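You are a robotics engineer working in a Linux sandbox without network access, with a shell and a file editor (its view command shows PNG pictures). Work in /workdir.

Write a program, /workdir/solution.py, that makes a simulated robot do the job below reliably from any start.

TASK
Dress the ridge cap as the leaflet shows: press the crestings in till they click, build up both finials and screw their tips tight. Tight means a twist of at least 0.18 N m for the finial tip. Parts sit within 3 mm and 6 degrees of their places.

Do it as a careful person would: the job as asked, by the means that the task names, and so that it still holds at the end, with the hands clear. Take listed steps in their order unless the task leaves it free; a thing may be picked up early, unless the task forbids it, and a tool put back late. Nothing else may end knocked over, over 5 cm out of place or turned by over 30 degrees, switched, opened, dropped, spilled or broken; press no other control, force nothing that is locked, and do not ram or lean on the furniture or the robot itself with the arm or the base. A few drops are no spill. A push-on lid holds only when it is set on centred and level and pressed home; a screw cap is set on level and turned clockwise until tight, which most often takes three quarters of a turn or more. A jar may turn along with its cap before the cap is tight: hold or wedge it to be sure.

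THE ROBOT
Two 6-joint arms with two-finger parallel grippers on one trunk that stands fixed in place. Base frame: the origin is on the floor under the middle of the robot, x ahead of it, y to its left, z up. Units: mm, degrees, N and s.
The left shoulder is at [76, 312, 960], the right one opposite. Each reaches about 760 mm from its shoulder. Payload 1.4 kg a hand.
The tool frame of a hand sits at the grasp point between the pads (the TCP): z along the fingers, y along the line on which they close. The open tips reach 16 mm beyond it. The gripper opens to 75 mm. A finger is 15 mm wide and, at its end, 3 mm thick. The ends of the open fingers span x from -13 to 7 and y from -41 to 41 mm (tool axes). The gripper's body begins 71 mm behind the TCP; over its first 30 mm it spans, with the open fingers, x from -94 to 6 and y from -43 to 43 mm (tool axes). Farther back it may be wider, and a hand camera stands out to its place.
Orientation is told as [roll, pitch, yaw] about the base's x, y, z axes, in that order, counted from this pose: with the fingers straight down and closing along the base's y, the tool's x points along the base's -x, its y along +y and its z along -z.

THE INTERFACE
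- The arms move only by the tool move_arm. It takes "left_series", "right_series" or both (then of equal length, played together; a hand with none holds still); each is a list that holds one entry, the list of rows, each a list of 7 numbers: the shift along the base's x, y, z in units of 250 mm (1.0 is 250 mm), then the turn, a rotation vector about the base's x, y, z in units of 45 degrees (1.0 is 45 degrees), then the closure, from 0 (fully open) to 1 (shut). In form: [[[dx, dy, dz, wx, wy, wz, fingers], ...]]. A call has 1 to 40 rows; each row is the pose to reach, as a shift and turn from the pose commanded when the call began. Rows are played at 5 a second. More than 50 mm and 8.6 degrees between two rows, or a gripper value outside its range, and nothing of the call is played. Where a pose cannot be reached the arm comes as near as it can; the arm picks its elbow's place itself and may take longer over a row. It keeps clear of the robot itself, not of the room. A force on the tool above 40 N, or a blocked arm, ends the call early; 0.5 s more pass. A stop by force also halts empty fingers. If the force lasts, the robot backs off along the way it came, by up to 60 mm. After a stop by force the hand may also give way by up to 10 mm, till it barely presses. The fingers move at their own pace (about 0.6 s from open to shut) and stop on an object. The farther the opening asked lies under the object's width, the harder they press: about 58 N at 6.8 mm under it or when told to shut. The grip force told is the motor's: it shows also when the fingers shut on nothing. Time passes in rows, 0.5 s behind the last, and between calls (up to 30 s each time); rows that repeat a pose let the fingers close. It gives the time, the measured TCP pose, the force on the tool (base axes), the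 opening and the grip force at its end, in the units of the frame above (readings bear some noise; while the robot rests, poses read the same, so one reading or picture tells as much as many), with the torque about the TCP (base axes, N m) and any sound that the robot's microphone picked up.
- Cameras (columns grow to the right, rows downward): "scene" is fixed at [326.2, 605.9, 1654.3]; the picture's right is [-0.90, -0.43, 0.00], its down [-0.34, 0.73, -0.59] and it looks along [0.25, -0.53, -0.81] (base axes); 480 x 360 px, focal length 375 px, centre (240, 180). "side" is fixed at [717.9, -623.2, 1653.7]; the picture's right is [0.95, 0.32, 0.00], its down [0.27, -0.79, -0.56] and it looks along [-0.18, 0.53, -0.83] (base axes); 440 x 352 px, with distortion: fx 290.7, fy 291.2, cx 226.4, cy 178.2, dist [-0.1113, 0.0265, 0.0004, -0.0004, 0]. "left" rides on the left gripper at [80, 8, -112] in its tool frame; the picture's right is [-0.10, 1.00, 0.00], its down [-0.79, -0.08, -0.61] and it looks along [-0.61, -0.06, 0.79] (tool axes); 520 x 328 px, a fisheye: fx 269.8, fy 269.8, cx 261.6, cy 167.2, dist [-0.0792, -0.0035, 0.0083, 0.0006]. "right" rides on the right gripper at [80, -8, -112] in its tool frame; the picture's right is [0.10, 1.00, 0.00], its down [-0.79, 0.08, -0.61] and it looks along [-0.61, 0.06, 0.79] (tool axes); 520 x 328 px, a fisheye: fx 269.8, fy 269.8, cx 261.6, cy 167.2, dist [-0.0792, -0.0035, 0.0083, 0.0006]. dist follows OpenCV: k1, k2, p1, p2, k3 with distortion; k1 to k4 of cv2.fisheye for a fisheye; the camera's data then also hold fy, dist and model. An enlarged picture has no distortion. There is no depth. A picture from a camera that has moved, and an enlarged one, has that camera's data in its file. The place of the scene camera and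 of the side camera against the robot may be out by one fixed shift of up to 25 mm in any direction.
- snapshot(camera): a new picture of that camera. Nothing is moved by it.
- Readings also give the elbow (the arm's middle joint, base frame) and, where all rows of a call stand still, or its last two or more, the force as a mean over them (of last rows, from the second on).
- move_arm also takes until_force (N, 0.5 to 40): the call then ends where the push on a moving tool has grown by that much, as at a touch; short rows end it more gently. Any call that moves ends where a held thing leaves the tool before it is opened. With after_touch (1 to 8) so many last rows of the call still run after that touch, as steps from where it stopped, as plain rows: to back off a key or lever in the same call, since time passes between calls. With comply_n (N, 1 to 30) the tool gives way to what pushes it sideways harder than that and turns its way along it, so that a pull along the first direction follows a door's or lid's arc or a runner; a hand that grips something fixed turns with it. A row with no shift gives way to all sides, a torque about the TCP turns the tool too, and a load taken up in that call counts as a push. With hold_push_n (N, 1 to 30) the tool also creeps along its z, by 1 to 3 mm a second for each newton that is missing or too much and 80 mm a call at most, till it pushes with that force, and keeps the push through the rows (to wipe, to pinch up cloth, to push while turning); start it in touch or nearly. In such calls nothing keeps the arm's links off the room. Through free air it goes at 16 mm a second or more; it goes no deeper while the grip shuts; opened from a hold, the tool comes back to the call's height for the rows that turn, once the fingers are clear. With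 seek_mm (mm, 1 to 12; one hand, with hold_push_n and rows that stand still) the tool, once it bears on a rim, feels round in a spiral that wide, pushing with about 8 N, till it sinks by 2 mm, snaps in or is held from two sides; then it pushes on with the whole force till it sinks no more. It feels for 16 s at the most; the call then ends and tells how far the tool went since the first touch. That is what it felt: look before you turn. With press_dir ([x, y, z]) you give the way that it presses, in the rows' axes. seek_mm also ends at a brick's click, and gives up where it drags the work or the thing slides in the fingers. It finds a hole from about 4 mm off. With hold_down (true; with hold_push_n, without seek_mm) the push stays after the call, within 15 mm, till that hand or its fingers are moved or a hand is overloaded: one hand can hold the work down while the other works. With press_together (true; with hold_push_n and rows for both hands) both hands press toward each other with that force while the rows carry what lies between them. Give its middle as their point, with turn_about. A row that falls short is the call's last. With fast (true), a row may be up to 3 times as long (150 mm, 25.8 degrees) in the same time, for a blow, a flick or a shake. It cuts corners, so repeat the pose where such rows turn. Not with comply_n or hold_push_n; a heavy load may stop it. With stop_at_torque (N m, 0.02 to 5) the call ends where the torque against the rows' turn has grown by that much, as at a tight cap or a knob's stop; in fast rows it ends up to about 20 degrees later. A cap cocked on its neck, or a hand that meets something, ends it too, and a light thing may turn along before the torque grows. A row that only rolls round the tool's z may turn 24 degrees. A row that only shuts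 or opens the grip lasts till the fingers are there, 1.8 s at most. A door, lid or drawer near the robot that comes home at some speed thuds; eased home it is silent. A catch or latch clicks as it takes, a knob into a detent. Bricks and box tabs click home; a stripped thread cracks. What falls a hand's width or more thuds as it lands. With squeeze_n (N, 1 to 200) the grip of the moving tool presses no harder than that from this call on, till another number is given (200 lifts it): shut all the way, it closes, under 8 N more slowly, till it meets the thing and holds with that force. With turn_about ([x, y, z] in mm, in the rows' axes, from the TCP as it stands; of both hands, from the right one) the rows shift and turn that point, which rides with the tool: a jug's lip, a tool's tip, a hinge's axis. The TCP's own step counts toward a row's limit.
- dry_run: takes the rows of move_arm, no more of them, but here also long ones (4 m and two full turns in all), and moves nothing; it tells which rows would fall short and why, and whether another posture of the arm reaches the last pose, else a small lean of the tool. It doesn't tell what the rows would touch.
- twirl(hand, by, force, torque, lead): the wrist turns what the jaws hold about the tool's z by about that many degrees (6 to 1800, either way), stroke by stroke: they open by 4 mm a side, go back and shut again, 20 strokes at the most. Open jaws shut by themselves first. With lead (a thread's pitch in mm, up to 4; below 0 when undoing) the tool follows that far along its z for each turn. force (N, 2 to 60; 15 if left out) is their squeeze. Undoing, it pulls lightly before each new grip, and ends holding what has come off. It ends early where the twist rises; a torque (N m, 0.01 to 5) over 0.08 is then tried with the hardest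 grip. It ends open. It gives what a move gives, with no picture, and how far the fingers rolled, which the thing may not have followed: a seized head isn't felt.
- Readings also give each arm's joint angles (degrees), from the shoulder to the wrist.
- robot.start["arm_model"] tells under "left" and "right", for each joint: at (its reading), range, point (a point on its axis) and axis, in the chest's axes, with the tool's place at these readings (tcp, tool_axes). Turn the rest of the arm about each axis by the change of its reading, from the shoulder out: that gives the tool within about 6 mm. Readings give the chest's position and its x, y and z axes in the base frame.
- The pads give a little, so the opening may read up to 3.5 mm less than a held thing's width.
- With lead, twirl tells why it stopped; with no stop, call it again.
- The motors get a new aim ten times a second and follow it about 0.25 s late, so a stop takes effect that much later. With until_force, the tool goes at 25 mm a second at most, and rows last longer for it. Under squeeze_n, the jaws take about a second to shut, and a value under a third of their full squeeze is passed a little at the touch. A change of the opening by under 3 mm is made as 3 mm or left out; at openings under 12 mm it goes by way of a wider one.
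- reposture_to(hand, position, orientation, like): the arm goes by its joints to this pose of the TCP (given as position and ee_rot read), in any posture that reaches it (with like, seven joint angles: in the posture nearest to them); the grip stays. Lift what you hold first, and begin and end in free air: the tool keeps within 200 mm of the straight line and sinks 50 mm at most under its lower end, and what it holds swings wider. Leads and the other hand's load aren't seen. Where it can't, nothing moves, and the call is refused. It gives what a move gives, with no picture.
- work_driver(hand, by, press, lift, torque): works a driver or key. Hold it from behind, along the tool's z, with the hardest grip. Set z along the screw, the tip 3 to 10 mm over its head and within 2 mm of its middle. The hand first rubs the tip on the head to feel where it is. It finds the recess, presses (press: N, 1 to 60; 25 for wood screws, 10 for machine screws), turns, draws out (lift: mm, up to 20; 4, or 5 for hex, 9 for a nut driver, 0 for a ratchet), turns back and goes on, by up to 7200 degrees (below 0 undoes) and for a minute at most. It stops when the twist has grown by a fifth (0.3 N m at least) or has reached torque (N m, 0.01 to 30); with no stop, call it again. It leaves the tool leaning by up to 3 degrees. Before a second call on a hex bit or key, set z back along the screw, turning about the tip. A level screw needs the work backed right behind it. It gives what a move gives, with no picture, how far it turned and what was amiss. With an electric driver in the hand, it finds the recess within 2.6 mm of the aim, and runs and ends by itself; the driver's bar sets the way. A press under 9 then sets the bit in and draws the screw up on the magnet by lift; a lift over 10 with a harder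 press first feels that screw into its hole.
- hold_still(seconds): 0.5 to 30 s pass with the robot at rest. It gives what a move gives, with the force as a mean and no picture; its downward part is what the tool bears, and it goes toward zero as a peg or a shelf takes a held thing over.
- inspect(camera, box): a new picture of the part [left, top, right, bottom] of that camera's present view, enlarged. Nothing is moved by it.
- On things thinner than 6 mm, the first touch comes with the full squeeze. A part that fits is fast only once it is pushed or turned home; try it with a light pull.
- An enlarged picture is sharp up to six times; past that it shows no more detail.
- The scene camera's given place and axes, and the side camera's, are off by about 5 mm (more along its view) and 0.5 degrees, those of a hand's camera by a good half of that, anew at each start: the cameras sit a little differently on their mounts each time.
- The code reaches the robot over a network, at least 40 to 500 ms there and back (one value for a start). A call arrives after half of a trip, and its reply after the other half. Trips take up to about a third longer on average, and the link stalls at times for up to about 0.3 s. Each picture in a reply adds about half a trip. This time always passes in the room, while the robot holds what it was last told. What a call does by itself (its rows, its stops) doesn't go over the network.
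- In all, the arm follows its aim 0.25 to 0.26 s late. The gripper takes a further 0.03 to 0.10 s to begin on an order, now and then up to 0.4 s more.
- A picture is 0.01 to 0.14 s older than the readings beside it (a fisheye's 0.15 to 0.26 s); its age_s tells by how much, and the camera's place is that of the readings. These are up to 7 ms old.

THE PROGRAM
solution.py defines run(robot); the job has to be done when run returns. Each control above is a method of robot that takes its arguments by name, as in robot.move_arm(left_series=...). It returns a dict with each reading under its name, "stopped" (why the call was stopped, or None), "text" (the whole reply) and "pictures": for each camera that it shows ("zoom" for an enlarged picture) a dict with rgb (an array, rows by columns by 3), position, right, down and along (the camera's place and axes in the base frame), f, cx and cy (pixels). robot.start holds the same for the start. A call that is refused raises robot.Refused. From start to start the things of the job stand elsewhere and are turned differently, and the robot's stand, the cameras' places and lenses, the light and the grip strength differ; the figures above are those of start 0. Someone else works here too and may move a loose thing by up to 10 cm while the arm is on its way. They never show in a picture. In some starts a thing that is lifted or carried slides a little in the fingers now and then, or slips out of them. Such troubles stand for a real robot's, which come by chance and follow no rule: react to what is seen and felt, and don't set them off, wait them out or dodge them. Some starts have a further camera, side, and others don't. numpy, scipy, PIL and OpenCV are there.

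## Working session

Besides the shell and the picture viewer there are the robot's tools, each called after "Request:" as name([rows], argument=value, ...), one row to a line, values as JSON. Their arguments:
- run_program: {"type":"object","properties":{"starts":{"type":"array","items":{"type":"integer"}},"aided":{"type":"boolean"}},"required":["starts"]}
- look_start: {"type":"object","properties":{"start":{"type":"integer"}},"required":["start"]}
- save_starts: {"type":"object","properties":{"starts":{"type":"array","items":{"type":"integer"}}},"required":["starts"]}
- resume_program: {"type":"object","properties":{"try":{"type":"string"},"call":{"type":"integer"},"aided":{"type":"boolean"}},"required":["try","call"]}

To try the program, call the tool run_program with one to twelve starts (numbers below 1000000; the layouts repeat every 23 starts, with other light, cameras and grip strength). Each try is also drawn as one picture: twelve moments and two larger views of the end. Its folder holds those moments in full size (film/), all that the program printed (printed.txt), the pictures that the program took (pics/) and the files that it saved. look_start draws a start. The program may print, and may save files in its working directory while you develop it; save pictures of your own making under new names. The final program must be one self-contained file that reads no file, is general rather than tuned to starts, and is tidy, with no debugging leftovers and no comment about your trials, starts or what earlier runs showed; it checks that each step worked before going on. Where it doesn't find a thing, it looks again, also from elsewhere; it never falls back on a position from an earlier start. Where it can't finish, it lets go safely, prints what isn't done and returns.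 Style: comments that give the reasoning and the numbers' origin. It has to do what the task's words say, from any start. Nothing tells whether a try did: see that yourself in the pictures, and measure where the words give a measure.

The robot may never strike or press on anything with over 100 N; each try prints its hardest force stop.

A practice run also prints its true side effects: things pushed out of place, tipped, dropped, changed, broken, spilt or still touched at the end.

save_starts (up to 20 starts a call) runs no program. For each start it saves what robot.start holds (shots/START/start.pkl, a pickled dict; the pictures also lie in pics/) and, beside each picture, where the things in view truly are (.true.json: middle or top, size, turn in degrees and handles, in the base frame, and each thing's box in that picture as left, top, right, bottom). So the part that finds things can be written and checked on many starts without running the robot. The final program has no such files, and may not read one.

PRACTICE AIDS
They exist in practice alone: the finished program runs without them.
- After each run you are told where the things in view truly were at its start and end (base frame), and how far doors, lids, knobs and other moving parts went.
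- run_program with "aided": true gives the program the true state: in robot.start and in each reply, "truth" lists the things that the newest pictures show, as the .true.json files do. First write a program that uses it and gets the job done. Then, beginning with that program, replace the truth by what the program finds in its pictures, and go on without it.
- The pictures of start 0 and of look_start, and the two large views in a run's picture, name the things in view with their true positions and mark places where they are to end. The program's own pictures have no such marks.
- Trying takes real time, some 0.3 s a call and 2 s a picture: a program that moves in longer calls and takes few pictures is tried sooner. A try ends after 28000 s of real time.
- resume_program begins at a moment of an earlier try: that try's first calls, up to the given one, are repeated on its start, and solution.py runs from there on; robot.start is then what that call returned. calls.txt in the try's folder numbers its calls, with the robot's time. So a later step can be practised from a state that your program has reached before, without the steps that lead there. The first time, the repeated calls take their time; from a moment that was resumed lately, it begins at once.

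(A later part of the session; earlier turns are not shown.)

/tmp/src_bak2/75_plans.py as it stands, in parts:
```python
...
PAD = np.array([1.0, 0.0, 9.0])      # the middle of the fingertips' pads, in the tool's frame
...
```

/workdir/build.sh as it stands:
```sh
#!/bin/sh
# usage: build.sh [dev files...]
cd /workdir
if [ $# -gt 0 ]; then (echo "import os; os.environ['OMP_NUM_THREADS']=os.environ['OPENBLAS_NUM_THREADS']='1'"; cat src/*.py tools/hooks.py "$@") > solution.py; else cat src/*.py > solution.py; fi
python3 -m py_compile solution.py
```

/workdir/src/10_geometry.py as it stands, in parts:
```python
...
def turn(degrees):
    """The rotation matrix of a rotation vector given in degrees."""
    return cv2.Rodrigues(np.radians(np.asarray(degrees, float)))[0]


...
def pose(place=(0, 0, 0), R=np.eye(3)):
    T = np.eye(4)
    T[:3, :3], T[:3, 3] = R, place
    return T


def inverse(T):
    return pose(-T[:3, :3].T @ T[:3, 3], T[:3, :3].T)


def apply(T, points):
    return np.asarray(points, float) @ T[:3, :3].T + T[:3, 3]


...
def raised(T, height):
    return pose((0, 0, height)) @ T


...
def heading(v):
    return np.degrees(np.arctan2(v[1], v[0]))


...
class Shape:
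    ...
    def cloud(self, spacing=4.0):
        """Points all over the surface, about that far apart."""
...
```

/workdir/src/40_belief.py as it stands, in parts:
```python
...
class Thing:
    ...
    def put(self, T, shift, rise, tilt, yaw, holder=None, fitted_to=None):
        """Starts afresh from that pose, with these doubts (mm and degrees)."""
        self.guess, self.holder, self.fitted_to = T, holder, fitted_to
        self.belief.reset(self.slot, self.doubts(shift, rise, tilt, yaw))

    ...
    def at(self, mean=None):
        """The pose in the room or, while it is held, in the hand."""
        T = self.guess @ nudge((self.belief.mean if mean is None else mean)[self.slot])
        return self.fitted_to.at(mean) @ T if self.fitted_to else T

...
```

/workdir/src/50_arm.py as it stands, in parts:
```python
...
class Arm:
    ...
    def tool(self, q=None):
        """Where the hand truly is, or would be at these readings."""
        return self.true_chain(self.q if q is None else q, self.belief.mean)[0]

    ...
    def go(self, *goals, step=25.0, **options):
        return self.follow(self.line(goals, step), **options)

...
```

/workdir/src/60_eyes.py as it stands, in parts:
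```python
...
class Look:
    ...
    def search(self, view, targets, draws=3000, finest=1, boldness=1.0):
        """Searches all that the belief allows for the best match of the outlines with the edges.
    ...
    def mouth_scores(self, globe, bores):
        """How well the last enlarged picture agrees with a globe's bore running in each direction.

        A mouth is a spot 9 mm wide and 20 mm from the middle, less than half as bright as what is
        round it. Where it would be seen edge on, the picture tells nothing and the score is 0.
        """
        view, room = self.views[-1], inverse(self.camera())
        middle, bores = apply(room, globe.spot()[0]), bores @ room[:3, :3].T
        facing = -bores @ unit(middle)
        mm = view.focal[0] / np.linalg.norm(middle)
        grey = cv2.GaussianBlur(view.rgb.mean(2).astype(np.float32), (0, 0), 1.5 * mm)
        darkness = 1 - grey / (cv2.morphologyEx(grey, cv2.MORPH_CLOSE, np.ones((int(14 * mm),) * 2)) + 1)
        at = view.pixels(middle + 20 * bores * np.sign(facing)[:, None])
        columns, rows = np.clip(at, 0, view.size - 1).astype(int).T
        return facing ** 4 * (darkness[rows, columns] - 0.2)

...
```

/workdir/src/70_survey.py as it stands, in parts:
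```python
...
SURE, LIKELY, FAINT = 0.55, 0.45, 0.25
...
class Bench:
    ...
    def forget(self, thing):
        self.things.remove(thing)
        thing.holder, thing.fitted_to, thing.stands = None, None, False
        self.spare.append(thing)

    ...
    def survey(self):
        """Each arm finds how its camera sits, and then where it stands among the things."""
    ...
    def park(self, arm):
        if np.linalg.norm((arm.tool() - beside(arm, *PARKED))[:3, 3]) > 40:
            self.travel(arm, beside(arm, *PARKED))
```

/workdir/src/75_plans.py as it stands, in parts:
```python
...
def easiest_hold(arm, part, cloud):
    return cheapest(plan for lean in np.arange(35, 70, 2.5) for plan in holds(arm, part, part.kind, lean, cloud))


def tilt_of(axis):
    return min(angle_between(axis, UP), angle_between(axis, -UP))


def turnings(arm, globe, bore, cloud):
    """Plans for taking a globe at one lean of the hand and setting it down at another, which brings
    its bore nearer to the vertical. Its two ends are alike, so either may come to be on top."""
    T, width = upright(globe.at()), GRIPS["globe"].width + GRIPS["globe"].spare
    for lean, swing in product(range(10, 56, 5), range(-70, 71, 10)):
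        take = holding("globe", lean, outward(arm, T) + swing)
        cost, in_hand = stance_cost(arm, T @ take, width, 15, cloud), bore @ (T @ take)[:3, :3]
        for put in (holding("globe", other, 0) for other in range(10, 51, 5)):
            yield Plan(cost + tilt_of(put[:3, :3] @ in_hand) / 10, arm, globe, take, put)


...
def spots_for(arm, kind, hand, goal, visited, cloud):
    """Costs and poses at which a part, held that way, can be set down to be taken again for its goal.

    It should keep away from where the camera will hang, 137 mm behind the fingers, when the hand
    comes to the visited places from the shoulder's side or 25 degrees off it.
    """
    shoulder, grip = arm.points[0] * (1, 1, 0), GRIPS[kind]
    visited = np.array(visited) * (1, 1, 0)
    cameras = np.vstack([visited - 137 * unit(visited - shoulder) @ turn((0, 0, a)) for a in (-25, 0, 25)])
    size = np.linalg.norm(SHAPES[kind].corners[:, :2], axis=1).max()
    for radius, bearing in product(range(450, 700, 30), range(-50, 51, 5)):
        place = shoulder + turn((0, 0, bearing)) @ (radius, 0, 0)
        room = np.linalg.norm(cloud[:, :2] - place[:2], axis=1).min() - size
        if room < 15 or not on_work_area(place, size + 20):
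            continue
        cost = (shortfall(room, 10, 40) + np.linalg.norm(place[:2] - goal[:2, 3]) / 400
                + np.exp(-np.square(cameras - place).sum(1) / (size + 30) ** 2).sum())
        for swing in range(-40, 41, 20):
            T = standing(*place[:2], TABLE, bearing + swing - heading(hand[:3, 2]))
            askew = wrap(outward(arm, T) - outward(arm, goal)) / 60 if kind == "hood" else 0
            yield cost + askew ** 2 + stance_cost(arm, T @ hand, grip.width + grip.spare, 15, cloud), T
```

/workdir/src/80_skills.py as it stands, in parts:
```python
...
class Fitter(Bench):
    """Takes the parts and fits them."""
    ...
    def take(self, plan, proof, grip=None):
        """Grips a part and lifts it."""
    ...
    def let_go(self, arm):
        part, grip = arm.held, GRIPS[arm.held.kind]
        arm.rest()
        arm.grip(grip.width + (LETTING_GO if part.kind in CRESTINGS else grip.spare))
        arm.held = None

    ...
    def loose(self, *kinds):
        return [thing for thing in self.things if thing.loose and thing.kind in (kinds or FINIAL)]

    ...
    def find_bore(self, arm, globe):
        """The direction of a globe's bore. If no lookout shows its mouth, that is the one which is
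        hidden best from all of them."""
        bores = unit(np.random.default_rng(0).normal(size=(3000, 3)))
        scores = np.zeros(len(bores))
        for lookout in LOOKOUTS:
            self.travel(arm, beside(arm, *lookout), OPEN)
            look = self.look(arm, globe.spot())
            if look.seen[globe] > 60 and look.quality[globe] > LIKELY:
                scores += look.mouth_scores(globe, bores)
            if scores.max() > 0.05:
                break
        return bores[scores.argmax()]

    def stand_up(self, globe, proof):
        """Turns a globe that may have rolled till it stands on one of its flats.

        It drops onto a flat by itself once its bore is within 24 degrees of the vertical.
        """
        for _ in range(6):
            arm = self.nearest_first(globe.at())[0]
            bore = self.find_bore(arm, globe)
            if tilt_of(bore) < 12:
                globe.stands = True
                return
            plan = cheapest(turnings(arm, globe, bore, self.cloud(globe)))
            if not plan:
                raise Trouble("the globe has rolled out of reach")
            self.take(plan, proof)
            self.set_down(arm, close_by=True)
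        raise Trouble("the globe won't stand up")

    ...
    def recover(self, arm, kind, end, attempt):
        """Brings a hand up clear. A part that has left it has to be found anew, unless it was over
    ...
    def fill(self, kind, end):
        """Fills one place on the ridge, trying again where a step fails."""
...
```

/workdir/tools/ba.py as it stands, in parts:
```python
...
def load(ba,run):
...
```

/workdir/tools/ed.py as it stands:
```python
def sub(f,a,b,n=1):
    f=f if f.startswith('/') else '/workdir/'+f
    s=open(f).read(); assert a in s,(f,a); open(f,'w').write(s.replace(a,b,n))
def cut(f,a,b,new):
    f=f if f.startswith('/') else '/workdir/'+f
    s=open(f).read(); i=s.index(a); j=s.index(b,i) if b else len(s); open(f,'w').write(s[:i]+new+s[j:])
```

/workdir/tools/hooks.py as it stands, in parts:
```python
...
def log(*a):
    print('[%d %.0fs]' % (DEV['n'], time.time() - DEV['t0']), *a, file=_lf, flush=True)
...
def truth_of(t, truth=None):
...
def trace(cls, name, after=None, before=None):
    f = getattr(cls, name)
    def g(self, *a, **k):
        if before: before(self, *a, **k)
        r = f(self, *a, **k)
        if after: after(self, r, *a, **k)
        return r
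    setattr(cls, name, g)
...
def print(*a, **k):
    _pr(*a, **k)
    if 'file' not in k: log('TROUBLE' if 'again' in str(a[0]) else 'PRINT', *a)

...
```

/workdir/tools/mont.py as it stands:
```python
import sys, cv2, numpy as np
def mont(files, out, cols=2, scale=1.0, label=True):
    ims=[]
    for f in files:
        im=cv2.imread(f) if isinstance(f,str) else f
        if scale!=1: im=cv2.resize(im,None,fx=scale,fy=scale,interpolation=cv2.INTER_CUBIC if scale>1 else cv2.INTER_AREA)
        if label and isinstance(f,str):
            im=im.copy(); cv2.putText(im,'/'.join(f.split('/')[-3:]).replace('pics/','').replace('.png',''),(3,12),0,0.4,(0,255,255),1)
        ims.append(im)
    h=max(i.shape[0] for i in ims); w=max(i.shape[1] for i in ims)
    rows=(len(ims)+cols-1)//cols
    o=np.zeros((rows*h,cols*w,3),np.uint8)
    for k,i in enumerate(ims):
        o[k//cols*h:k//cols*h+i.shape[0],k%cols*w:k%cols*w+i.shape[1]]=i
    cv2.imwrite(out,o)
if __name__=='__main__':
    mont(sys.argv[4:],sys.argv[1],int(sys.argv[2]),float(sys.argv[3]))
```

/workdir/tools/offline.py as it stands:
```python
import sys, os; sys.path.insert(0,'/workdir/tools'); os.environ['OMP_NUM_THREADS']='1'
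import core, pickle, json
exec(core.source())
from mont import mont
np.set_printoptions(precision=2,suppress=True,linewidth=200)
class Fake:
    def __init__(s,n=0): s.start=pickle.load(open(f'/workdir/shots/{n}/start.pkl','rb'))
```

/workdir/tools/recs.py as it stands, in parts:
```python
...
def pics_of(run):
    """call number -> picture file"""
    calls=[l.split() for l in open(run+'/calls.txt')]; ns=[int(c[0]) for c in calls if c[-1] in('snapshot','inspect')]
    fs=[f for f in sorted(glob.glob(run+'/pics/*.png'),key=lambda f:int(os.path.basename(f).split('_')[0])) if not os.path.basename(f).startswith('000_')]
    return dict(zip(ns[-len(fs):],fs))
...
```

```bash
cd /workdir; cat > /tmp/e3.py <<'E'
from ed import *
sub('src/60_eyes.py','(0, 0), 1.5 * mm)','(0, 0), 2 * mm)')
sub('src/60_eyes.py','return facing ** 4 * (darkness[rows, columns] - 0.2)','return np.minimum(np.abs(facing) / 0.7, 1) ** 4 * (darkness[rows, columns] - 0.18)')
sub('src/80_skills.py','scores.max() > 0.05','scores.max() > 0.12')
sub('src/80_skills.py','tilt_of(bore) < 12','tilt_of(bore) < 20')
sub('src/75_plans.py','product(range(10, 56, 5), range(-70, 71, 10))','product(range(-5, 56, 5), range(-70, 71, 10))')
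sub('src/75_plans.py','for other in range(10, 51, 5))','for other in range(0, 51, 5))')
sub('src/75_plans.py','tilt_of(put[:3, :3] @ in_hand) / 10','tilt_of(put[:3, :3] @ in_hand) / 7')
sub('src/75_plans.py','bearing + swing - heading(hand[:3, 2]))','bearing + swing + 90 - heading(hand[:3, 1]))')
E
PYTHONPATH=tools python3 /tmp/e3.py; cat > tools/x10.py <<'E'
def tilt_true(g):
    r = truth_of(g); return r and (r[1]['centre'], 'yaw', r[1]['yaw'], 'tilt', r[1].get('tilt'))
trace(Fitter, 'find_bore', lambda b, r, arm, g: log('BORE', r, 'tilt %.0f' % tilt_of(r), tilt_true(g)))
trace(Look, 'mouth_scores', lambda l, r, g, bores: log('  MOUTH %.3f' % r.max(), bores[r.argmax()], 'q %.2f' % l.quality[g], l.views[-1].n))
def _run(robot):
    b = Fitter(robot); b.survey()
    rnd = np.random.default_rng(int(abs(robot.start['left_position'][0]) * 10))
    for end in (1, -1):
        try: b.fill('hood', end)
        except b.mishaps as e: log('FAILED', e); return
    for k in range(4):
        arm = b.arms[k % 2]
        try:
            b.search('globe', [arm])
            g = min(b.loose('globe'), key=lambda t: np.linalg.norm(t.at()[:3, 3] - arm.points[0]))
            b.take(easiest_hold(arm, g, b.cloud(g)), FAINT)
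            T = arm.tool(); P = pose(apply(T, PAD))
            R = turn(np.r_[rnd.uniform(-40, 40), rnd.uniform(10, 50), 0])
            arm.go(raised(P @ pose(R=R) @ inverse(P) @ T, rnd.uniform(10, 70)))
            b.let_go(arm); b.forget(g); log('DROPPED', arm.name)
            for attempt in range(3):
                try:
                    b.search('globe', [arm, arm.other])
                    for g in b.loose('globe'):
                        if not g.stands: b.stand_up(g, FAINT)
                    log('STOOD', [tilt_true(g) for g in b.loose('globe')]); break
                except b.mishaps as e:
                    log('TROUBLE', e); b.recover(arm, 'globe', arm.side, 1)
            b.park(arm)
        except Exception: log(traceback.format_exc())
E
./build.sh tools/x10.py; cd runs/052_start70;  python3 ../../tools/mont.py /workdir/v/m.png 3 0.5 o1718.jpg o1723.jpg o1728.jpg o1719.jpg o1724.jpg o1729.jpg 2>&1 | tail -1; ls o17[12]*; grep -E "^\[17(1[89]|2[0-9]|30) " log.txt | cut -c1-200
```

```text
o1719.jpg
o1724.jpg
o1729.jpg
[1719 1194s]   fit r [1719] d [-0.41 -0.    0.04] [-0.02  0.05  0.07] ridge:0.62/147 pedestal:0.84/31 globe:0.97/26 lily:0.65/60 ring:0.69/42 tip:0.92/22 collar:0.68/17 hood:0.77/26 hood:0.83/41 tip:0
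[1720 1196s]   ident None [ 470. -487.  765.]
[1724 1199s]   fit r [1724] d [0.22 0.18 0.13] [ 0.04 -0.06 -0.03] ridge:0.69/122 pedestal:0.71/20 lily:0.57/43 ring:0.84/8 tip:0.90/23 collar:0.64/17 hood:0.71/25 hood:0.57/25 tip:0.94/34 lily:0.64/7
[1725 1201s]   ident None [ 462. -492.  765.]
[1729 1204s]   fit r [1729] d [ 0.12  0.04 -0.15] [-0.09 -0.01  0.07] ridge:0.54/87 pedestal:0.78/19 globe:0.94/16 lily:0.74/53 ring:0.80/27 tip:0.96/10 collar:0.34/7 hood:0.83/17 hood:0.69/29 tip:0.8
[1730 1206s]   fit r [1730] d [-0.04  0.01  0.25] [-0.02  0.01 -0.  ] globe:0.70/138
[1730 1206s]   ident ('globe', array([ 462., -491.,  740.]), '0.70') [ 461. -492.  765.]
```

Request:
run_program(starts=[92,93,94,95,97,98,101,102], aided=true)

```text
start 92: the program ran to its end; ended at 1522 s after 1218 calls; force stops 0; side effects: ridge ball0 on the floor; picture: runs/053_start92/film.png
truly, at the start (base frame, mm): end hood middle [773.0, 346.0, 767.0], turned 68.0 degrees; weather washer middle [454.0, 254.0, 744.0], turned 76.0 degrees; finial pedestal middle [571.0, 234.0, 758.0], turned 84.0 degrees; finial globe middle [560.0, 321.0, 762.0], turned 56.0 degrees; finial collar middle [453.0, 319.0, 746.0], turned 77.0 degrees; end hood middle [676.0, -369.0, 767.0], turned -94.0 degrees; weather washer middle [650.0, -468.0, 744.0], turned -98.0 degrees; finial pedestal middle [459.0, -441.0, 758.0], turned -117.0 degrees; finial globe middle [574.0, -339.0, 762.0], turned -76.0 degrees; finial collar middle [495.0, -323.0, 746.0], turned -77.0 degrees; lily cresting middle [527.0, 68.0, 793.0], turned -97.0 degrees; clover cresting middle [518.0, -4.0, 783.0], turned -97.0 degrees; ring cresting middle [536.0, 139.0, 774.0], turned -97.0 degrees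; finial tip middle [538.0, 441.0, 779.0], turned -117.0 degrees; lily cresting middle [514.0, -238.0, 793.0], turned -99.0 degrees; clover cresting middle [537.0, -96.0, 783.0], turned -99.0 degrees
truly, at the end (base frame, mm): end hood middle [668.0, 144.0, 775.0], turned 90.0 degrees; weather washer middle [454.0, 254.0, 744.0], turned 76.0 degrees; finial pedestal middle [571.0, 234.0, 758.0], turned 84.0 degrees; finial globe middle [343.0, 575.0, 22.0], turned 76.0 degrees; finial collar middle [453.0, 319.0, 746.0], turned 77.0 degrees; end hood middle [669.0, -243.0, 775.0], turned -89.0 degrees; weather washer middle [650.0, -468.0, 744.0], turned -98.0 degrees; finial pedestal middle [459.0, -441.0, 758.0], turned -117.0 degrees; finial globe middle [454.0, -83.0, 762.0], turned 147.0 degrees; finial collar middle [495.0, -323.0, 746.0], turned -77.0 degrees; lily cresting middle [527.0, 68.0, 793.0], turned -97.0 degrees; clover cresting middle [518.0, -4.0, 783.0], turned -97.0 degrees; ring cresting middle [536.0, 139.0, 774.0], turned -97.0 degrees; finial tip middle [538.0, 441.0, 779.0], turned -117.0 degrees; lily cresting middle [514.0, -238.0, 793.0], turned -99.0 degrees; clover cresting middle [537.0, -96.0, 783.0], turned -99.0 degrees

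start 93: the program ran to its end; ended at 929 s after 757 calls; force stops 0; side effects: none; picture: runs/053_start93/film.png
truly, at the start (base frame, mm): end hood middle [737.0, 316.0, 767.0], turned 76.0 degrees; weather washer middle [450.0, 264.0, 744.0], turned 91.0 degrees; finial pedestal middle [573.0, 277.0, 758.0], turned 98.0 degrees; finial globe middle [581.0, 378.0, 762.0], turned 124.0 degrees; finial collar middle [500.0, 339.0, 746.0], turned 74.0 degrees; end hood middle [685.0, -429.0, 767.0], turned -64.0 degrees; weather washer middle [550.0, -427.0, 744.0], turned -87.0 degrees; finial pedestal middle [478.0, -451.0, 758.0], turned -119.0 degrees; finial globe middle [558.0, -327.0, 762.0], turned -85.0 degrees; finial collar middle [436.0, -308.0, 746.0], turned -92.0 degrees; lily cresting middle [548.0, 81.0, 793.0], turned -99.0 degrees; clover cresting middle [536.0, 10.0, 783.0], turned -99.0 degrees; ring cresting middle [559.0, 152.0, 774.0], turned -99.0 degrees; finial tip middle [612.0, 449.0, 779.0], turned -66.0 degrees; lily cresting middle [558.0, -231.0, 793.0], turned -70.0 degrees; clover cresting middle [509.0, -96.0, 783.0], turned -70.0 degrees
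truly, at the end (base frame, mm):

start 94: the program ran to its end; ended at 908 s after 700 calls; force stops 0; side effects: ridge ball0 is still touched; picture: runs/053_start94/film.png
truly, at the start (base frame, mm): end hood middle [765.0, 297.0, 767.0], turned 54.0 degrees; weather washer middle [451.0, 246.0, 744.0], turned 113.0 degrees; finial pedestal middle [561.0, 126.0, 758.0], turned 119.0 degrees; finial globe middle [551.0, 353.0, 762.0], turned 84.0 degrees; finial collar middle [547.0, 289.0, 746.0], turned 82.0 degrees; end hood middle [749.0, -373.0, 767.0], turned -84.0 degrees; weather washer middle [611.0, -492.0, 744.0], turned -118.0 degrees; finial pedestal middle [504.0, -464.0, 758.0], turned -99.0 degrees; finial globe middle [552.0, -339.0, 762.0], turned -103.0 degrees; finial collar middle [459.0, -333.0, 746.0], turned -73.0 degrees; lily cresting middle [477.0, 85.0, 793.0], turned -87.0 degrees; clover cresting middle [480.0, 13.0, 783.0], turned -87.0 degrees; ring cresting middle [473.0, 157.0, 774.0], turned -87.0 degrees; finial tip middle [486.0, 364.0, 779.0], turned -66.0 degrees; lily cresting middle [494.0, -249.0, 793.0], turned -101.0 degrees; clover cresting middle [522.0, -108.0, 783.0], turned -101.0 degrees
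truly, at the end (base frame, mm): end hood middle [672.0, 144.0, 775.0], turned 89.0 degrees; weather washer middle [451.0, 246.0, 744.0], turned 113.0 degrees; finial pedestal middle [561.0, 126.0, 758.0], turned 119.0 degrees; finial globe middle [309.0, 490.0, 1006.0], turned 133.0 degrees; finial collar middle [547.0, 289.0, 746.0], turned 82.0 degrees; end hood middle [669.0, -243.0, 775.0], turned -90.0 degrees; weather washer middle [611.0, -492.0, 744.0], turned -118.0 degrees; finial pedestal middle [504.0, -464.0, 758.0], turned -99.0 degrees; finial globe middle [456.0, -611.0, 762.0], turned 160.0 degrees; finial collar middle [459.0, -333.0, 746.0], turned -73.0 degrees; lily cresting middle [477.0, 85.0, 793.0], turned -87.0 degrees; clover cresting middle [480.0, 13.0, 783.0], turned -87.0 degrees; ring cresting middle [473.0, 157.0, 774.0], turned -87.0 degrees; finial tip middle [486.0, 364.0, 779.0], turned -66.0 degrees; lily cresting middle [494.0, -249.0, 793.0], turned -101.0 degrees; clover cresting middle [522.0, -108.0, 783.0], turned -101.0 degrees

start 95: the program ran to its end; ended at 784 s after 646 calls; force stops 0; side effects: ridge ball1 is still touched; picture: runs/053_start95/film.png
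truly, at the start (base frame, mm): end hood middle [737.0, 342.0, 767.0], turned 80.0 degrees; weather washer middle [461.0, 220.0, 744.0], turned 59.0 degrees; finial pedestal middle [554.0, 237.0, 758.0], turned 75.0 degrees; finial globe middle [553.0, 310.0, 762.0], turned 92.0 degrees; finial collar middle [476.0, 289.0, 746.0], turned 75.0 degrees; end hood middle [741.0, -367.0, 767.0], turned -87.0 degrees; weather washer middle [545.0, -469.0, 744.0], turned -85.0 degrees; finial pedestal middle [462.0, -432.0, 758.0], turned -73.0 degrees; finial globe middle [562.0, -301.0, 762.0], turned -99.0 degrees; finial collar middle [549.0, -373.0, 746.0], turned -101.0 degrees; lily cresting middle [495.0, 66.0, 793.0], turned -108.0 degrees; clover cresting middle [472.0, -2.0, 783.0], turned -108.0 degrees; ring cresting middle [517.0, 134.0, 774.0], turned -108.0 degrees; finial tip middle [565.0, 456.0, 779.0], turned -96.0 degrees; lily cresting middle [479.0, -242.0, 793.0], turned -96.0 degrees; clover cresting middle [493.0, -99.0, 783.0], turned -96.0 degrees
truly, at the end (base frame, mm): end hood middle [669.0, 144.0, 775.0], turned 90.0 degrees; weather washer middle [461.0, 220.0, 744.0], turned 59.0 degrees; finial pedestal middle [554.0, 237.0, 758.0], turned 75.0 degrees; finial globe middle [457.0, 585.0, 762.0], turned -134.0 degrees; finial collar middle [476.0, 289.0, 746.0], turned 75.0 degrees; end hood middle [670.0, -244.0, 775.0], turned -89.0 degrees; weather washer middle [541.0, -471.0, 744.0], turned -85.0 degrees; finial pedestal middle [462.0, -432.0, 758.0], turned -73.0 degrees; finial globe middle [588.0, -470.0, 802.0], turned 39.0 degrees; finial collar middle [549.0, -373.0, 746.0], turned -101.0 degrees; lily cresting middle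 [495.0, 66.0, 793.0], turned -108.0 degrees; clover cresting middle [472.0, -2.0, 783.0], turned -108.0 degrees; ring cresting middle [517.0, 134.0, 774.0], turned -108.0 degrees; finial tip middle [565.0, 456.0, 779.0], turned -96.0 degrees; lily cresting middle [479.0, -242.0, 793.0], turned -96.0 degrees; clover cresting middle [493.0, -99.0, 783.0], turned -96.0 degrees

start 97: the program ran to its end; ended at 658 s after 591 calls; force stops 0; side effects: none; picture: runs/053_start97/film.png
truly, at the start (base frame, mm): end hood middle [683.0, 263.0, 767.0], turned 93.0 degrees; weather washer middle [479.0, 234.0, 744.0], turned 87.0 degrees; finial pedestal middle [559.0, 288.0, 758.0], turned 71.0 degrees; finial globe middle [584.0, 368.0, 762.0], turned 89.0 degrees; finial collar middle [449.0, 294.0, 746.0], turned 90.0 degrees; end hood middle [695.0, -418.0, 767.0], turned -95.0 degrees; weather washer middle [453.0, -474.0, 744.0], turned -98.0 degrees; finial pedestal middle [503.0, -408.0, 758.0], turned -110.0 degrees; finial globe middle [553.0, -320.0, 762.0], turned -89.0 degrees; finial collar middle [445.0, -329.0, 746.0], turned -96.0 degrees; lily cresting middle [515.0, 79.0, 793.0], turned -109.0 degrees; clover cresting middle [492.0, 10.0, 783.0], turned -109.0 degrees; ring cresting middle [539.0, 147.0, 774.0], turned -109.0 degrees; finial tip middle [437.0, 400.0, 779.0], turned -92.0 degrees; lily cresting middle [457.0, -245.0, 793.0], turned -92.0 degrees; clover cresting middle [461.0, -101.0, 783.0], turned -92.0 degrees
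truly, at the end (base frame, mm): end hood middle [669.0, 143.0, 775.0], turned 91.0 degrees; weather washer middle [479.0, 234.0, 744.0], turned 87.0 degrees; finial pedestal middle [554.0, 282.0, 758.0], turned 68.0 degrees; finial globe middle [460.0, 524.0, 762.0], turned -81.0 degrees; finial collar middle [449.0, 294.0, 746.0], turned 90.0 degrees; end hood middle [669.0, -244.0, 775.0], turned -91.0 degrees; weather washer middle [453.0, -474.0, 744.0], turned -98.0 degrees; finial pedestal middle [503.0, -408.0, 758.0], turned -110.0 degrees; finial globe middle [515.0, -257.0, 762.0], turned 120.0 degrees; finial collar middle [445.0, -329.0, 746.0], turned -96.0 degrees; lily cresting middle [515.0, 79.0, 793.0], turned -109.0 degrees; clover cresting middle [492.0, 10.0, 783.0], turned -109.0 degrees; ring cresting middle [539.0, 147.0, 774.0], turned -109.0 degrees; finial tip middle [437.0, 400.0, 779.0], turned -92.0 degrees; lily cresting middle [457.0, -245.0, 793.0], turned -92.0 degrees; clover cresting middle [461.0, -101.0, 783.0], turned -92.0 degrees

start 98: the program ran to its end; ended at 726 s after 629 calls; force stops 0; side effects: none; picture: runs/053_start98/film.png
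truly, at the start (base frame, mm): end hood middle [773.0, 342.0, 767.0], turned 60.0 degrees; weather washer middle [604.0, 322.0, 744.0], turned 106.0 degrees; finial pedestal middle [591.0, 224.0, 758.0], turned 90.0 degrees; finial globe middle [627.0, 390.0, 762.0], turned 97.0 degrees; finial collar middle [486.0, 279.0, 746.0], turned 87.0 degrees; end hood middle [745.0, -371.0, 767.0], turned -98.0 degrees; weather washer middle [621.0, -406.0, 744.0], turned -112.0 degrees; finial pedestal middle [480.0, -432.0, 758.0], turned -61.0 degrees; finial globe middle [552.0, -291.0, 762.0], turned -75.0 degrees; finial collar middle [558.0, -360.0, 746.0], turned -68.0 degrees; lily cresting middle [510.0, 83.0, 793.0], turned -82.0 degrees; clover cresting middle [520.0, 12.0, 783.0], turned -82.0 degrees; ring cresting middle [501.0, 155.0, 774.0], turned -82.0 degrees; finial tip middle [548.0, 445.0, 779.0], turned -114.0 degrees; lily cresting middle [466.0, -219.0, 793.0], turned -85.0 degrees; clover cresting middle [453.0, -75.0, 783.0], turned -85.0 degrees
truly, at the end (base frame, mm): end hood middle [671.0, 143.0, 775.0], turned 91.0 degrees; weather washer middle [604.0, 322.0, 744.0], turned 106.0 degrees; finial pedestal middle [591.0, 224.0, 758.0], turned 90.0 degrees; finial globe middle [453.0, 532.0, 762.0], turned -85.0 degrees; finial collar middle [486.0, 279.0, 746.0], turned 87.0 degrees; end hood middle [670.0, -244.0, 775.0], turned -90.0 degrees; weather washer middle [621.0, -406.0, 744.0], turned -112.0 degrees; finial pedestal middle [480.0, -432.0, 758.0], turned -61.0 degrees; finial globe middle [512.0, -610.0, 762.0], turned 21.0 degrees; finial collar middle [558.0, -360.0, 746.0], turned -68.0 degrees; lily cresting middle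 [511.0, 83.0, 793.0], turned -82.0 degrees; clover cresting middle [520.0, 12.0, 783.0], turned -82.0 degrees; ring cresting middle [501.0, 155.0, 774.0], turned -82.0 degrees; finial tip middle [548.0, 445.0, 779.0], turned -114.0 degrees; lily cresting middle [466.0, -219.0, 793.0], turned -85.0 degrees; clover cresting middle [453.0, -75.0, 783.0], turned -85.0 degrees

start 101: the program ran to its end; ended at 932 s after 585 calls; force stops 0; side effects: ridge ball1 on the floor; picture: runs/053_start101/film.png
truly, at the start (base frame, mm): end hood middle [718.0, 359.0, 767.0], turned 87.0 degrees; weather washer middle [468.0, 210.0, 744.0], turned 58.0 degrees; finial pedestal middle [551.0, 127.0, 758.0], turned 101.0 degrees; finial globe middle [570.0, 368.0, 762.0], turned 111.0 degrees; finial collar middle [527.0, 241.0, 746.0], turned 83.0 degrees; end hood middle [799.0, -425.0, 767.0], turned -110.0 degrees; weather washer middle [618.0, -515.0, 744.0], turned -121.0 degrees; finial pedestal middle [459.0, -445.0, 758.0], turned -93.0 degrees; finial globe middle [558.0, -332.0, 762.0], turned -123.0 degrees; finial collar middle [585.0, -400.0, 746.0], turned -86.0 degrees; lily cresting middle [474.0, 64.0, 793.0], turned -94.0 degrees; clover cresting middle [470.0, -8.0, 783.0], turned -94.0 degrees; ring cresting middle [479.0, 136.0, 774.0], turned -94.0 degrees; finial tip middle [458.0, 376.0, 779.0], turned -88.0 degrees; lily cresting middle [471.0, -228.0, 793.0], turned -115.0 degrees; clover cresting middle [533.0, -98.0, 783.0], turned -115.0 degrees
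truly, at the end (base frame, mm): end hood middle [670.0, 144.0, 775.0], turned 89.0 degrees; weather washer middle [468.0, 210.0, 744.0], turned 58.0 degrees; finial pedestal middle [551.0, 127.0, 758.0], turned 101.0 degrees; finial globe middle [919.0, 540.0, 762.0], turned -166.0 degrees; finial collar middle [527.0, 241.0, 746.0], turned 83.0 degrees; end hood middle [669.0, -244.0, 775.0], turned -90.0 degrees; weather washer middle [618.0, -515.0, 744.0], turned -121.0 degrees; finial pedestal middle [458.0, -451.0, 758.0], turned -92.0 degrees; finial globe middle [-161.0, -544.0, 22.0], turned 142.0 degrees; finial collar middle [585.0, -400.0, 746.0], turned -86.0 degrees; lily cresting middle [474.0, 64.0, 793.0], turned -94.0 degrees; clover cresting middle [470.0, -8.0, 783.0], turned -94.0 degrees; ring cresting middle [479.0, 136.0, 774.0], turned -94.0 degrees; finial tip middle [458.0, 376.0, 779.0], turned -88.0 degrees; lily cresting middle [471.0, -228.0, 793.0], turned -115.0 degrees; clover cresting middle [533.0, -98.0, 783.0], turned -115.0 degrees

start 102: the program ran to its end; ended at 469 s after 370 calls; force stops 0; side effects: none; picture: runs/053_start102/film.png
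truly, at the start (base frame, mm): end hood middle [691.0, 341.0, 767.0], turned 102.0 degrees; weather washer middle [561.0, 283.0, 744.0], turned 85.0 degrees; finial pedestal middle [549.0, 197.0, 758.0], turned 94.0 degrees; finial globe middle [701.0, 249.0, 762.0], turned 94.0 degrees; finial collar middle [574.0, 345.0, 746.0], turned 93.0 degrees; end hood middle [676.0, -413.0, 767.0], turned -119.0 degrees; weather washer middle [589.0, -522.0, 744.0], turned -114.0 degrees; finial pedestal middle [455.0, -407.0, 758.0], turned -67.0 degrees; finial globe middle [531.0, -325.0, 762.0], turned -101.0 degrees; finial collar middle [450.0, -263.0, 746.0], turned -72.0 degrees; lily cresting middle [458.0, 60.0, 793.0], turned -93.0 degrees; clover cresting middle [454.0, -12.0, 783.0], turned -93.0 degrees; ring cresting middle [463.0, 132.0, 774.0], turned -93.0 degrees; finial tip middle [445.0, 396.0, 779.0], turned -127.0 degrees; lily cresting middle [543.0, -247.0, 793.0], turned -86.0 degrees; clover cresting middle [533.0, -104.0, 783.0], turned -86.0 degrees
truly, at the end (base frame, mm): end hood middle [603.0, 250.0, 773.0], turned -160.0 degrees; weather washer middle [561.0, 283.0, 744.0], turned 85.0 degrees; finial pedestal middle [549.0, 197.0, 758.0], turned 94.0 degrees; finial globe middle [696.0, 219.0, 762.0], turned 148.0 degrees; finial collar middle [574.0, 345.0, 746.0], turned 93.0 degrees; end hood middle [676.0, -413.0, 767.0], turned -119.0 degrees; weather washer middle [589.0, -522.0, 744.0], turned -114.0 degrees; finial pedestal middle [455.0, -407.0, 758.0], turned -67.0 degrees; finial globe middle [531.0, -325.0, 762.0], turned -101.0 degrees; finial collar middle [450.0, -263.0, 746.0], turned -72.0 degrees; lily cresting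 middle [458.0, 60.0, 793.0], turned -93.0 degrees; clover cresting middle [454.0, -12.0, 783.0], turned -93.0 degrees; ring cresting middle [463.0, 132.0, 774.0], turned -93.0 degrees; finial tip middle [445.0, 396.0, 779.0], turned -127.0 degrees; lily cresting middle [543.0, -247.0, 793.0], turned -86.0 degrees; clover cresting middle [533.0, -104.0, 783.0], turned -86.0 degrees
Trying again: the hood isn't in the hand.
Trying again: the hood isn't in the hand.
Trying again: the hood isn't where it was.
Trying again: the hood isn't where it was.
Trying again: the hood isn't where it was.
```

```bash
cd /workdir; for s in 92 93 94 95 97 98 101; do echo "== $s"; grep -E "DROPPED|BORE|STOOD|TROUBLE|Error|FAILED|thud|left the tool" runs/053_start$s/log.txt | sed -E 's/\[[-0-9. ]+\] tilt/tilt/; s/.yaw., [-0-9.]+, //g; s/\.0//g' | cut -c1-130; done
```

```text
== 92
[252 413s] DROPPED left
[291 454s] BORE tilt 38 ([651, 223, 763], 'tilt', 39)
[357 532s] BORE tilt 74 ([499, 570, 762], 'tilt', 90)
[427 604s] BORE tilt 58 ([467, 523, 762], 'tilt', 90)
[489 668s] BORE tilt 61 ([472, 522, 762], 'tilt', 90)
[556 732s] BORE tilt 78 ([470, 520, 762], 'tilt', 65)
[607 787s] BORE tilt 3 ([467, 518, 762], 'tilt', 0)
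[607 787s] STOOD [([574, -339, 762], 'tilt', 0), ([467, 518, 762], 'tilt', 0)]
[632 814s] DROPPED right
[670 846s] BORE tilt 54 ([519, -366, 762], 'tilt', 90)
[733 909s] BORE tilt 90 ([450, -81, 762], 'tilt', 90)
[801 972s] BORE tilt 40 ([460, -82, 763], 'tilt', 141)
[839 1013s] BORE tilt 4 ([455, -80, 762], 'tilt', 179)
[839 1013s] STOOD [([467, 518, 762], 'tilt', 0), ([455, -80, 762], 'tilt', 179)]
[865 1037s] DROPPED left
[866 1040s] EXTRA {'heard': 'thud'}
[925 1088s] STOOD [([455, -80, 762], 'tilt', 179)]
[976 1134s] EXTRA {'heard': 'thud'}
[976 1134s] DROPPED right
[1067 1212s] BORE tilt 67 ([417, -103, 762], 'tilt', 90)
[1133 1277s] BORE tilt 89 ([475, -70, 762], 'tilt', 90)
[1174 1325s] BORE tilt 35 ([454, -82, 763], 'tilt', 141)
[1216 1370s] BORE tilt 3 ([454, -83, 762], 'tilt', 180)
[1216 1370s] STOOD [([454, -83, 762], 'tilt', 180)]
== 93
[201 316s] EXTRA {'heard': 'thud'}
[201 316s] DROPPED left
[238 358s] BORE tilt 54 ([579, 336, 762], 'tilt', 65)
[303 441s] BORE tilt 57 ([464, 82, 763], 'tilt', 39)
[360 509s] BORE tilt 4 ([456, 82, 762], 'tilt', 0)
[360 509s] STOOD [([558, -327, 762], 'tilt', 0), ([456, 82, 762], 'tilt', 0)]
[385 536s] DROPPED right
[397 552s] BORE tilt 86 ([647, -443, 762], 'tilt', 90)
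[440 603s] BORE tilt 39 ([521, -330, 763], 'tilt', 141)
[476 643s] BORE tilt 6 ([518, -327, 762], 'tilt', 180)
[476 643s] STOOD [([456, 82, 762], 'tilt', 0), ([518, -327, 762], 'tilt', 180)]
[499 670s] DROPPED left
[531 698s] BORE tilt 87 ([456, 18, 762], 'tilt', 90)
[577 753s] BORE tilt 61 ([459, 88, 762], 'tilt', 115)
[638 814s] BORE tilt 5 ([454, 81, 764], 'tilt', 164)
[638 814s] STOOD [([518, -327, 762], 'tilt', 180), ([454, 81, 764], 'tilt', 164)]
[664 839s] DROPPED right
[676 851s] BORE tilt 86 ([518, -327, 762], 'tilt', 180)
[713 890s] BORE tilt 38 ([518, -327, 762], 'tilt', 180)
[755 929s] BORE tilt 6 ([518, -327, 762], 'tilt', 180)
[755 929s] STOOD [([454, 81, 764], 'tilt', 164), ([518, -327, 762], 'tilt', 180)]
== 94
[213 341s] DROPPED left
[240 372s] BORE tilt 64 ([586, 347, 762], 'tilt', 115)
[262 409s] TROUBLE there is no room for the globe
    log('TROUBLE', e); b.recover(arm, 'globe', arm.side, 1)
[288 465s] DROPPED right
[331 538s] BORE tilt 61 ([451, -395, 762], 'tilt', 90)
[394 646s] BORE tilt 65 ([469, -614, 762], 'tilt', 90)
[459 748s] BORE tilt 64 ([460, -617, 762], 'tilt', 115)
[510 827s] BORE tilt 6 ([454, -616, 762], 'tilt', 179)
[510 827s] STOOD [([454, -616, 762], 'tilt', 179)]
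AttributeError: 'NoneType' object has no attribute 'part'
[536 865s] EXTRA {'heard': 'thud'}
[536 865s] DROPPED right
[581 930s] BORE tilt 61 ([501, -646, 762], 'tilt', 115)
[644 1018s] BORE tilt 64 ([453, -617, 762], 'tilt', 115)
[698 1091s] BORE tilt 6 ([456, -611, 762], 'tilt', 180)
[698 1091s] STOOD [([456, -611, 762], 'tilt', 180)]
== 95
[201 317s] DROPPED left
[214 333s] BORE tilt 4 ([548, 304, 762], 'tilt', 0)
[214 333s] STOOD [([562, -301, 762], 'tilt', 0), ([548, 304, 762], 'tilt', 0)]
[275 410s] DROPPED left
[318 459s] BORE tilt 26 ([621, 269, 762], 'tilt', 115)
[384 530s] BORE tilt 86 ([451, 520, 762], 'tilt', 90)
[449 599s] BORE tilt 53 ([465, 589, 762], 'tilt', 90)
[517 662s] BORE tilt 71 ([460, 583, 762], 'tilt', 65)
[569 712s] BORE tilt 4 ([457, 585, 762], 'tilt', 0)
[574 717s] BORE tilt 4 ([603, -372, 762], 'tilt', 0)
[574 717s] STOOD [([457, 585, 762], 'tilt', 0), ([603, -372, 762], 'tilt', 0)]
[607 747s] DROPPED right
[626 765s] BORE tilt 62 ([590, -469, 762], 'tilt', 65)
[646 786s] TROUBLE there is no room for the globe
    log('TROUBLE', e); b.recover(arm, 'globe', arm.side, 1)
== 97
[228 353s] DROPPED left
[240 368s] BORE tilt 60 ([588, 311, 762], 'tilt', 115)
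[301 440s] BORE tilt 39 ([479, 498, 763], 'tilt', 141)
[349 497s] BORE tilt 4 ([460, 520, 762], 'tilt', 180)
[349 497s] STOOD [([553, -320, 762], 'tilt', 0), ([460, 520, 762], 'tilt', 180)]
[379 526s] DROPPED right
[407 554s] BORE tilt 76 ([616, -376, 762], 'tilt', 90)
[445 603s] BORE tilt 35 ([515, -340, 763], 'tilt', 141)
[483 644s] BORE tilt 5 ([515, -257, 762], 'tilt', 180)
[483 644s] STOOD [([460, 520, 762], 'tilt', 180), ([515, -257, 762], 'tilt', 180)]
[510 670s] DROPPED left
[543 699s] BORE tilt 36 ([530, 562, 763], 'tilt', 39)
[589 743s] BORE tilt 3 ([460, 524, 762], 'tilt', 0)
[589 743s] STOOD [([515, -257, 762], 'tilt', 180), ([460, 524, 762], 'tilt', 0)]
AttributeError: 'NoneType' object has no attribute 'part'
== 98
[222 326s] DROPPED left
[249 355s] BORE tilt 59 ([517, 487, 762], 'tilt', 65)
[298 418s] BORE tilt 4 ([457, 530, 762], 'tilt', 0)
[298 418s] STOOD [([552, -291, 762], 'tilt', 0), ([457, 530, 762], 'tilt', 0)]
[329 451s] DROPPED right
[351 476s] BORE tilt 83 ([577, -138, 762], 'tilt', 90)
[403 543s] BORE tilt 39 ([465, -517, 763], 'tilt', 141)
[452 597s] BORE tilt 4 ([464, -523, 762], 'tilt', 180)
[452 597s] STOOD [([457, 530, 762], 'tilt', 0), ([464, -523, 762], 'tilt', 180)]
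[480 623s] DROPPED left
[522 659s] BORE tilt 81 ([549, 569, 762], 'tilt', 115)
[573 710s] BORE tilt 64 ([446, 524, 762], 'tilt', 65)
[622 757s] BORE tilt 3 ([453, 532, 762], 'tilt', 0)
[622 757s] STOOD [([464, -523, 762], 'tilt', 180), ([453, 532, 762], 'tilt', 0)]
== 101
[261 456s] DROPPED left
[319 524s] STOOD [([558, -332, 762], 'tilt', 0)]
[372 590s] DROPPED right
[445 669s] BORE tilt 63 ([469, -404, 762], 'tilt', 115)
[464 693s] TROUBLE there is no room for the globe
    log('TROUBLE', e); b.recover(arm, 'globe', arm.side, 1)
ValueError: min() iterable argument is empty
[528 793s] EXTRA {'heard': 'thud'}
[528 794s] DROPPED right
[529 796s] EXTRA {'heard': 'thud'}
[585 850s] STOOD []
```

```bash
cd /workdir; grep -v -E "  fit|settle" runs/053_start102/log.txt | sed -n '/SURVEYED/,$p' | cut -c1-190 | head -70
```

```text
[67 125s] SURVEYED missing []
[67 125s] CHECKPOINT survey 67
[67 134s] PLAN hood left 0.87 lean 60.0 [685.74 314.8  739.95] bearing 11
[72 143s]   sight hood 0.83
[76 146s]   sight hood 0.78
[78 148s]   sight hood 0.82
[83 153s] EXTRA {'stopped in row 1 (left hand)': 'the held thing left the tool; the commanded pose is now the measured one'}
[85 156s] INHAND hood [-0.02  0.55  2.16] [1.15 0.12 0.07] q 0.19 w 0.0 TRUE [687.0, 345.0, 767.0] yaw 103.0 tilt 0 z [740.0, 794.0] err [ -7.37 -15.52  35.71]
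[85 156s] TAKEN hood w 0.0 in-hand off [-0.02  0.64  1.93] [1.34 0.12 0.07] TRUE [687.0, 345.0, 767.0] yaw 103.0 tilt 0 z [740.0, 794.0] err [ -7.37 -15.52  35.71]
[86 157s]   sync left True
[87 158s] TROUBLE Trying again: the hood isn't in the hand.
[87 158s] CHECKPOINT trouble87 87
[94 165s]   ident ('hood', array([682., 319., 740.]), '0.84') [661. 314. 765.]
[95 168s]   ident None [850. 224. 765.]
[96 169s]   ident None [678. 273. 765.]
[98 179s] PLAN hood left 0.83 lean 60.0 [681.63 318.68 739.85] bearing 12
[103 186s]   sight hood 0.79
[107 189s]   sight hood 0.80
[111 192s]   sight hood 0.79
[119 199s] TAKEN hood w 33.0 in-hand off [ 0.46 -0.03 -0.54] [-0.13 -0.44  0.03] TRUE [681.0, 346.0, 797.0] yaw 103.0 tilt 2 z [768.0, 826.0] err [ -8.96 -12.17  -0.24]
[120 202s] EXTRA {'heard': 'thud', 'stopped in row 9 (left hand)': 'the held thing left the tool; the commanded pose is now the measured one'}
[120 202s] MOVED finial globe [696. 219. 762.] yaw 148.0 tilt 0
[120 202s] TROUBLE Trying again: the hood isn't in the hand.
[120 202s] CHECKPOINT trouble120 120
[121 202s]   sync left True
[128 211s]   ident None [596. 235. 765.]
[129 212s]   ident None [850. 227. 765.]
[130 214s]   ident None [588. 284. 765.]
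[135 220s]   ident None [590. 229. 765.]
[136 222s]   ident None [577. 283. 765.]
[141 230s]   ident None [572. 245. 765.]
[142 232s]   ident None [589. 293. 765.]
[147 237s]   ident None [593. 251. 765.]
[148 238s]   ident None [585. 302. 765.]
[151 241s]   sync right True
[156 246s]   ident None [604. 231. 765.]
[157 247s]   ident None [ 513. -293.  765.]
[158 248s]   ident None [509. -78. 765.]
[163 252s]   ident None [ 509. -292.  765.]
[168 257s]   ident None [ 513. -297.  765.]
[179 271s]   ident None [594. 246. 765.]
[180 272s]   ident None [587. 296. 765.]
[181 274s]   ident None [561. 216. 765.]
[186 281s]   ident ('hood', array([610., 246., 740.]), '0.35') [596. 264. 765.]
[187 283s]   ident None [813. 619. 765.]
[189 293s] PLAN hood left 1.75 lean 62.5 [610.21 245.61 740.15] bearing 58
[194 304s]   sight hood 0.17
[194 304s] TROUBLE Trying again: the hood isn't where it was.
[194 304s] CHECKPOINT trouble194 194
[199 311s]   ident None [595. 236. 765.]
[200 312s]   ident None [850. 228. 765.]
[201 314s]   ident None [588. 285. 765.]
[206 320s]   ident None [587. 229. 765.]
[207 321s]   ident None [576. 282. 765.]
[212 327s]   ident None [569. 243. 765.]
[213 329s]   ident None [589. 293. 765.]
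[218 334s]   ident None [592. 251. 765.]
[219 336s]   ident None [584. 302. 765.]
[226 344s]   ident None [604. 234. 765.]
[227 346s]   ident None [ 515. -292.  765.]
[232 352s]   ident None [ 510. -291.  765.]
[237 359s]   ident None [ 513. -296.  765.]
[248 371s]   ident None [592. 245. 765.]
[249 373s]   ident None [588. 295. 765.]
[254 379s]   ident ('hood', array([609., 246., 740.]), '0.32') [595. 266. 765.]
[255 381s]   ident None [795. 626. 765.]
[257 392s] PLAN hood left 1.69 lean 62.5 [609.45 246.46 740.04] bearing 58
[262 403s]   sight hood 0.16
[262 403s] TROUBLE Trying again: the hood isn't where it was.
[262 403s] CHECKPOINT trouble262 262
```

```bash
cd /workdir; cd runs/053_start102; python3 - <<'E'
import sys; sys.path.insert(0,'/workdir/tools')
exec(open('/workdir/tools/recs.py').read())
P=pics_of('/workdir/runs/053_start102')
mont([P[n] for n in (128,135,141,186,194,193)],'/workdir/v/m.png',3,0.8)
E
grep -E "hood" log.txt | grep -E "TRUE|MOVED" | tail -3 | cut -c1-200; python3 - <<'E'
import pickle
m=pickle.load(open('/workdir/runs/053_start102/moves.pkl','rb'))
for r in m:
    if 113<r['n']<122: print(r['n'],r['by'],len(r['aims']),r['tool'][:3,3].round(),r['done'])
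E
```

```text
[85 156s] INHAND hood [-0.02  0.55  2.16] [1.15 0.12 0.07] q 0.19 w 0.0 TRUE [687.0, 345.0, 767.0] yaw 103.0 tilt 0 z [740.0, 794.0] err [ -7.37 -15.52  35.71]
[85 156s] TAKEN hood w 0.0 in-hand off [-0.02  0.64  1.93] [1.34 0.12 0.07] TRUE [687.0, 345.0, 767.0] yaw 103.0 tilt 0 z [740.0, 794.0] err [ -7.37 -15.52  35.71]
[119 199s] TAKEN hood w 33.0 in-hand off [ 0.46 -0.03 -0.54] [-0.13 -0.44  0.03] TRUE [681.0, 346.0, 797.0] yaw 103.0 tilt 2 z [768.0, 826.0] err [ -8.96 -12.17  -0.24]
114 follow 2 [674. 317. 798.] True
115 grip 2 [674. 317. 798.] True
116 follow 7 [669. 318. 831.] True
117 rest 2 [669. 318. 828.] True
120 follow 9 [ 669.  318. 1004.] False
```

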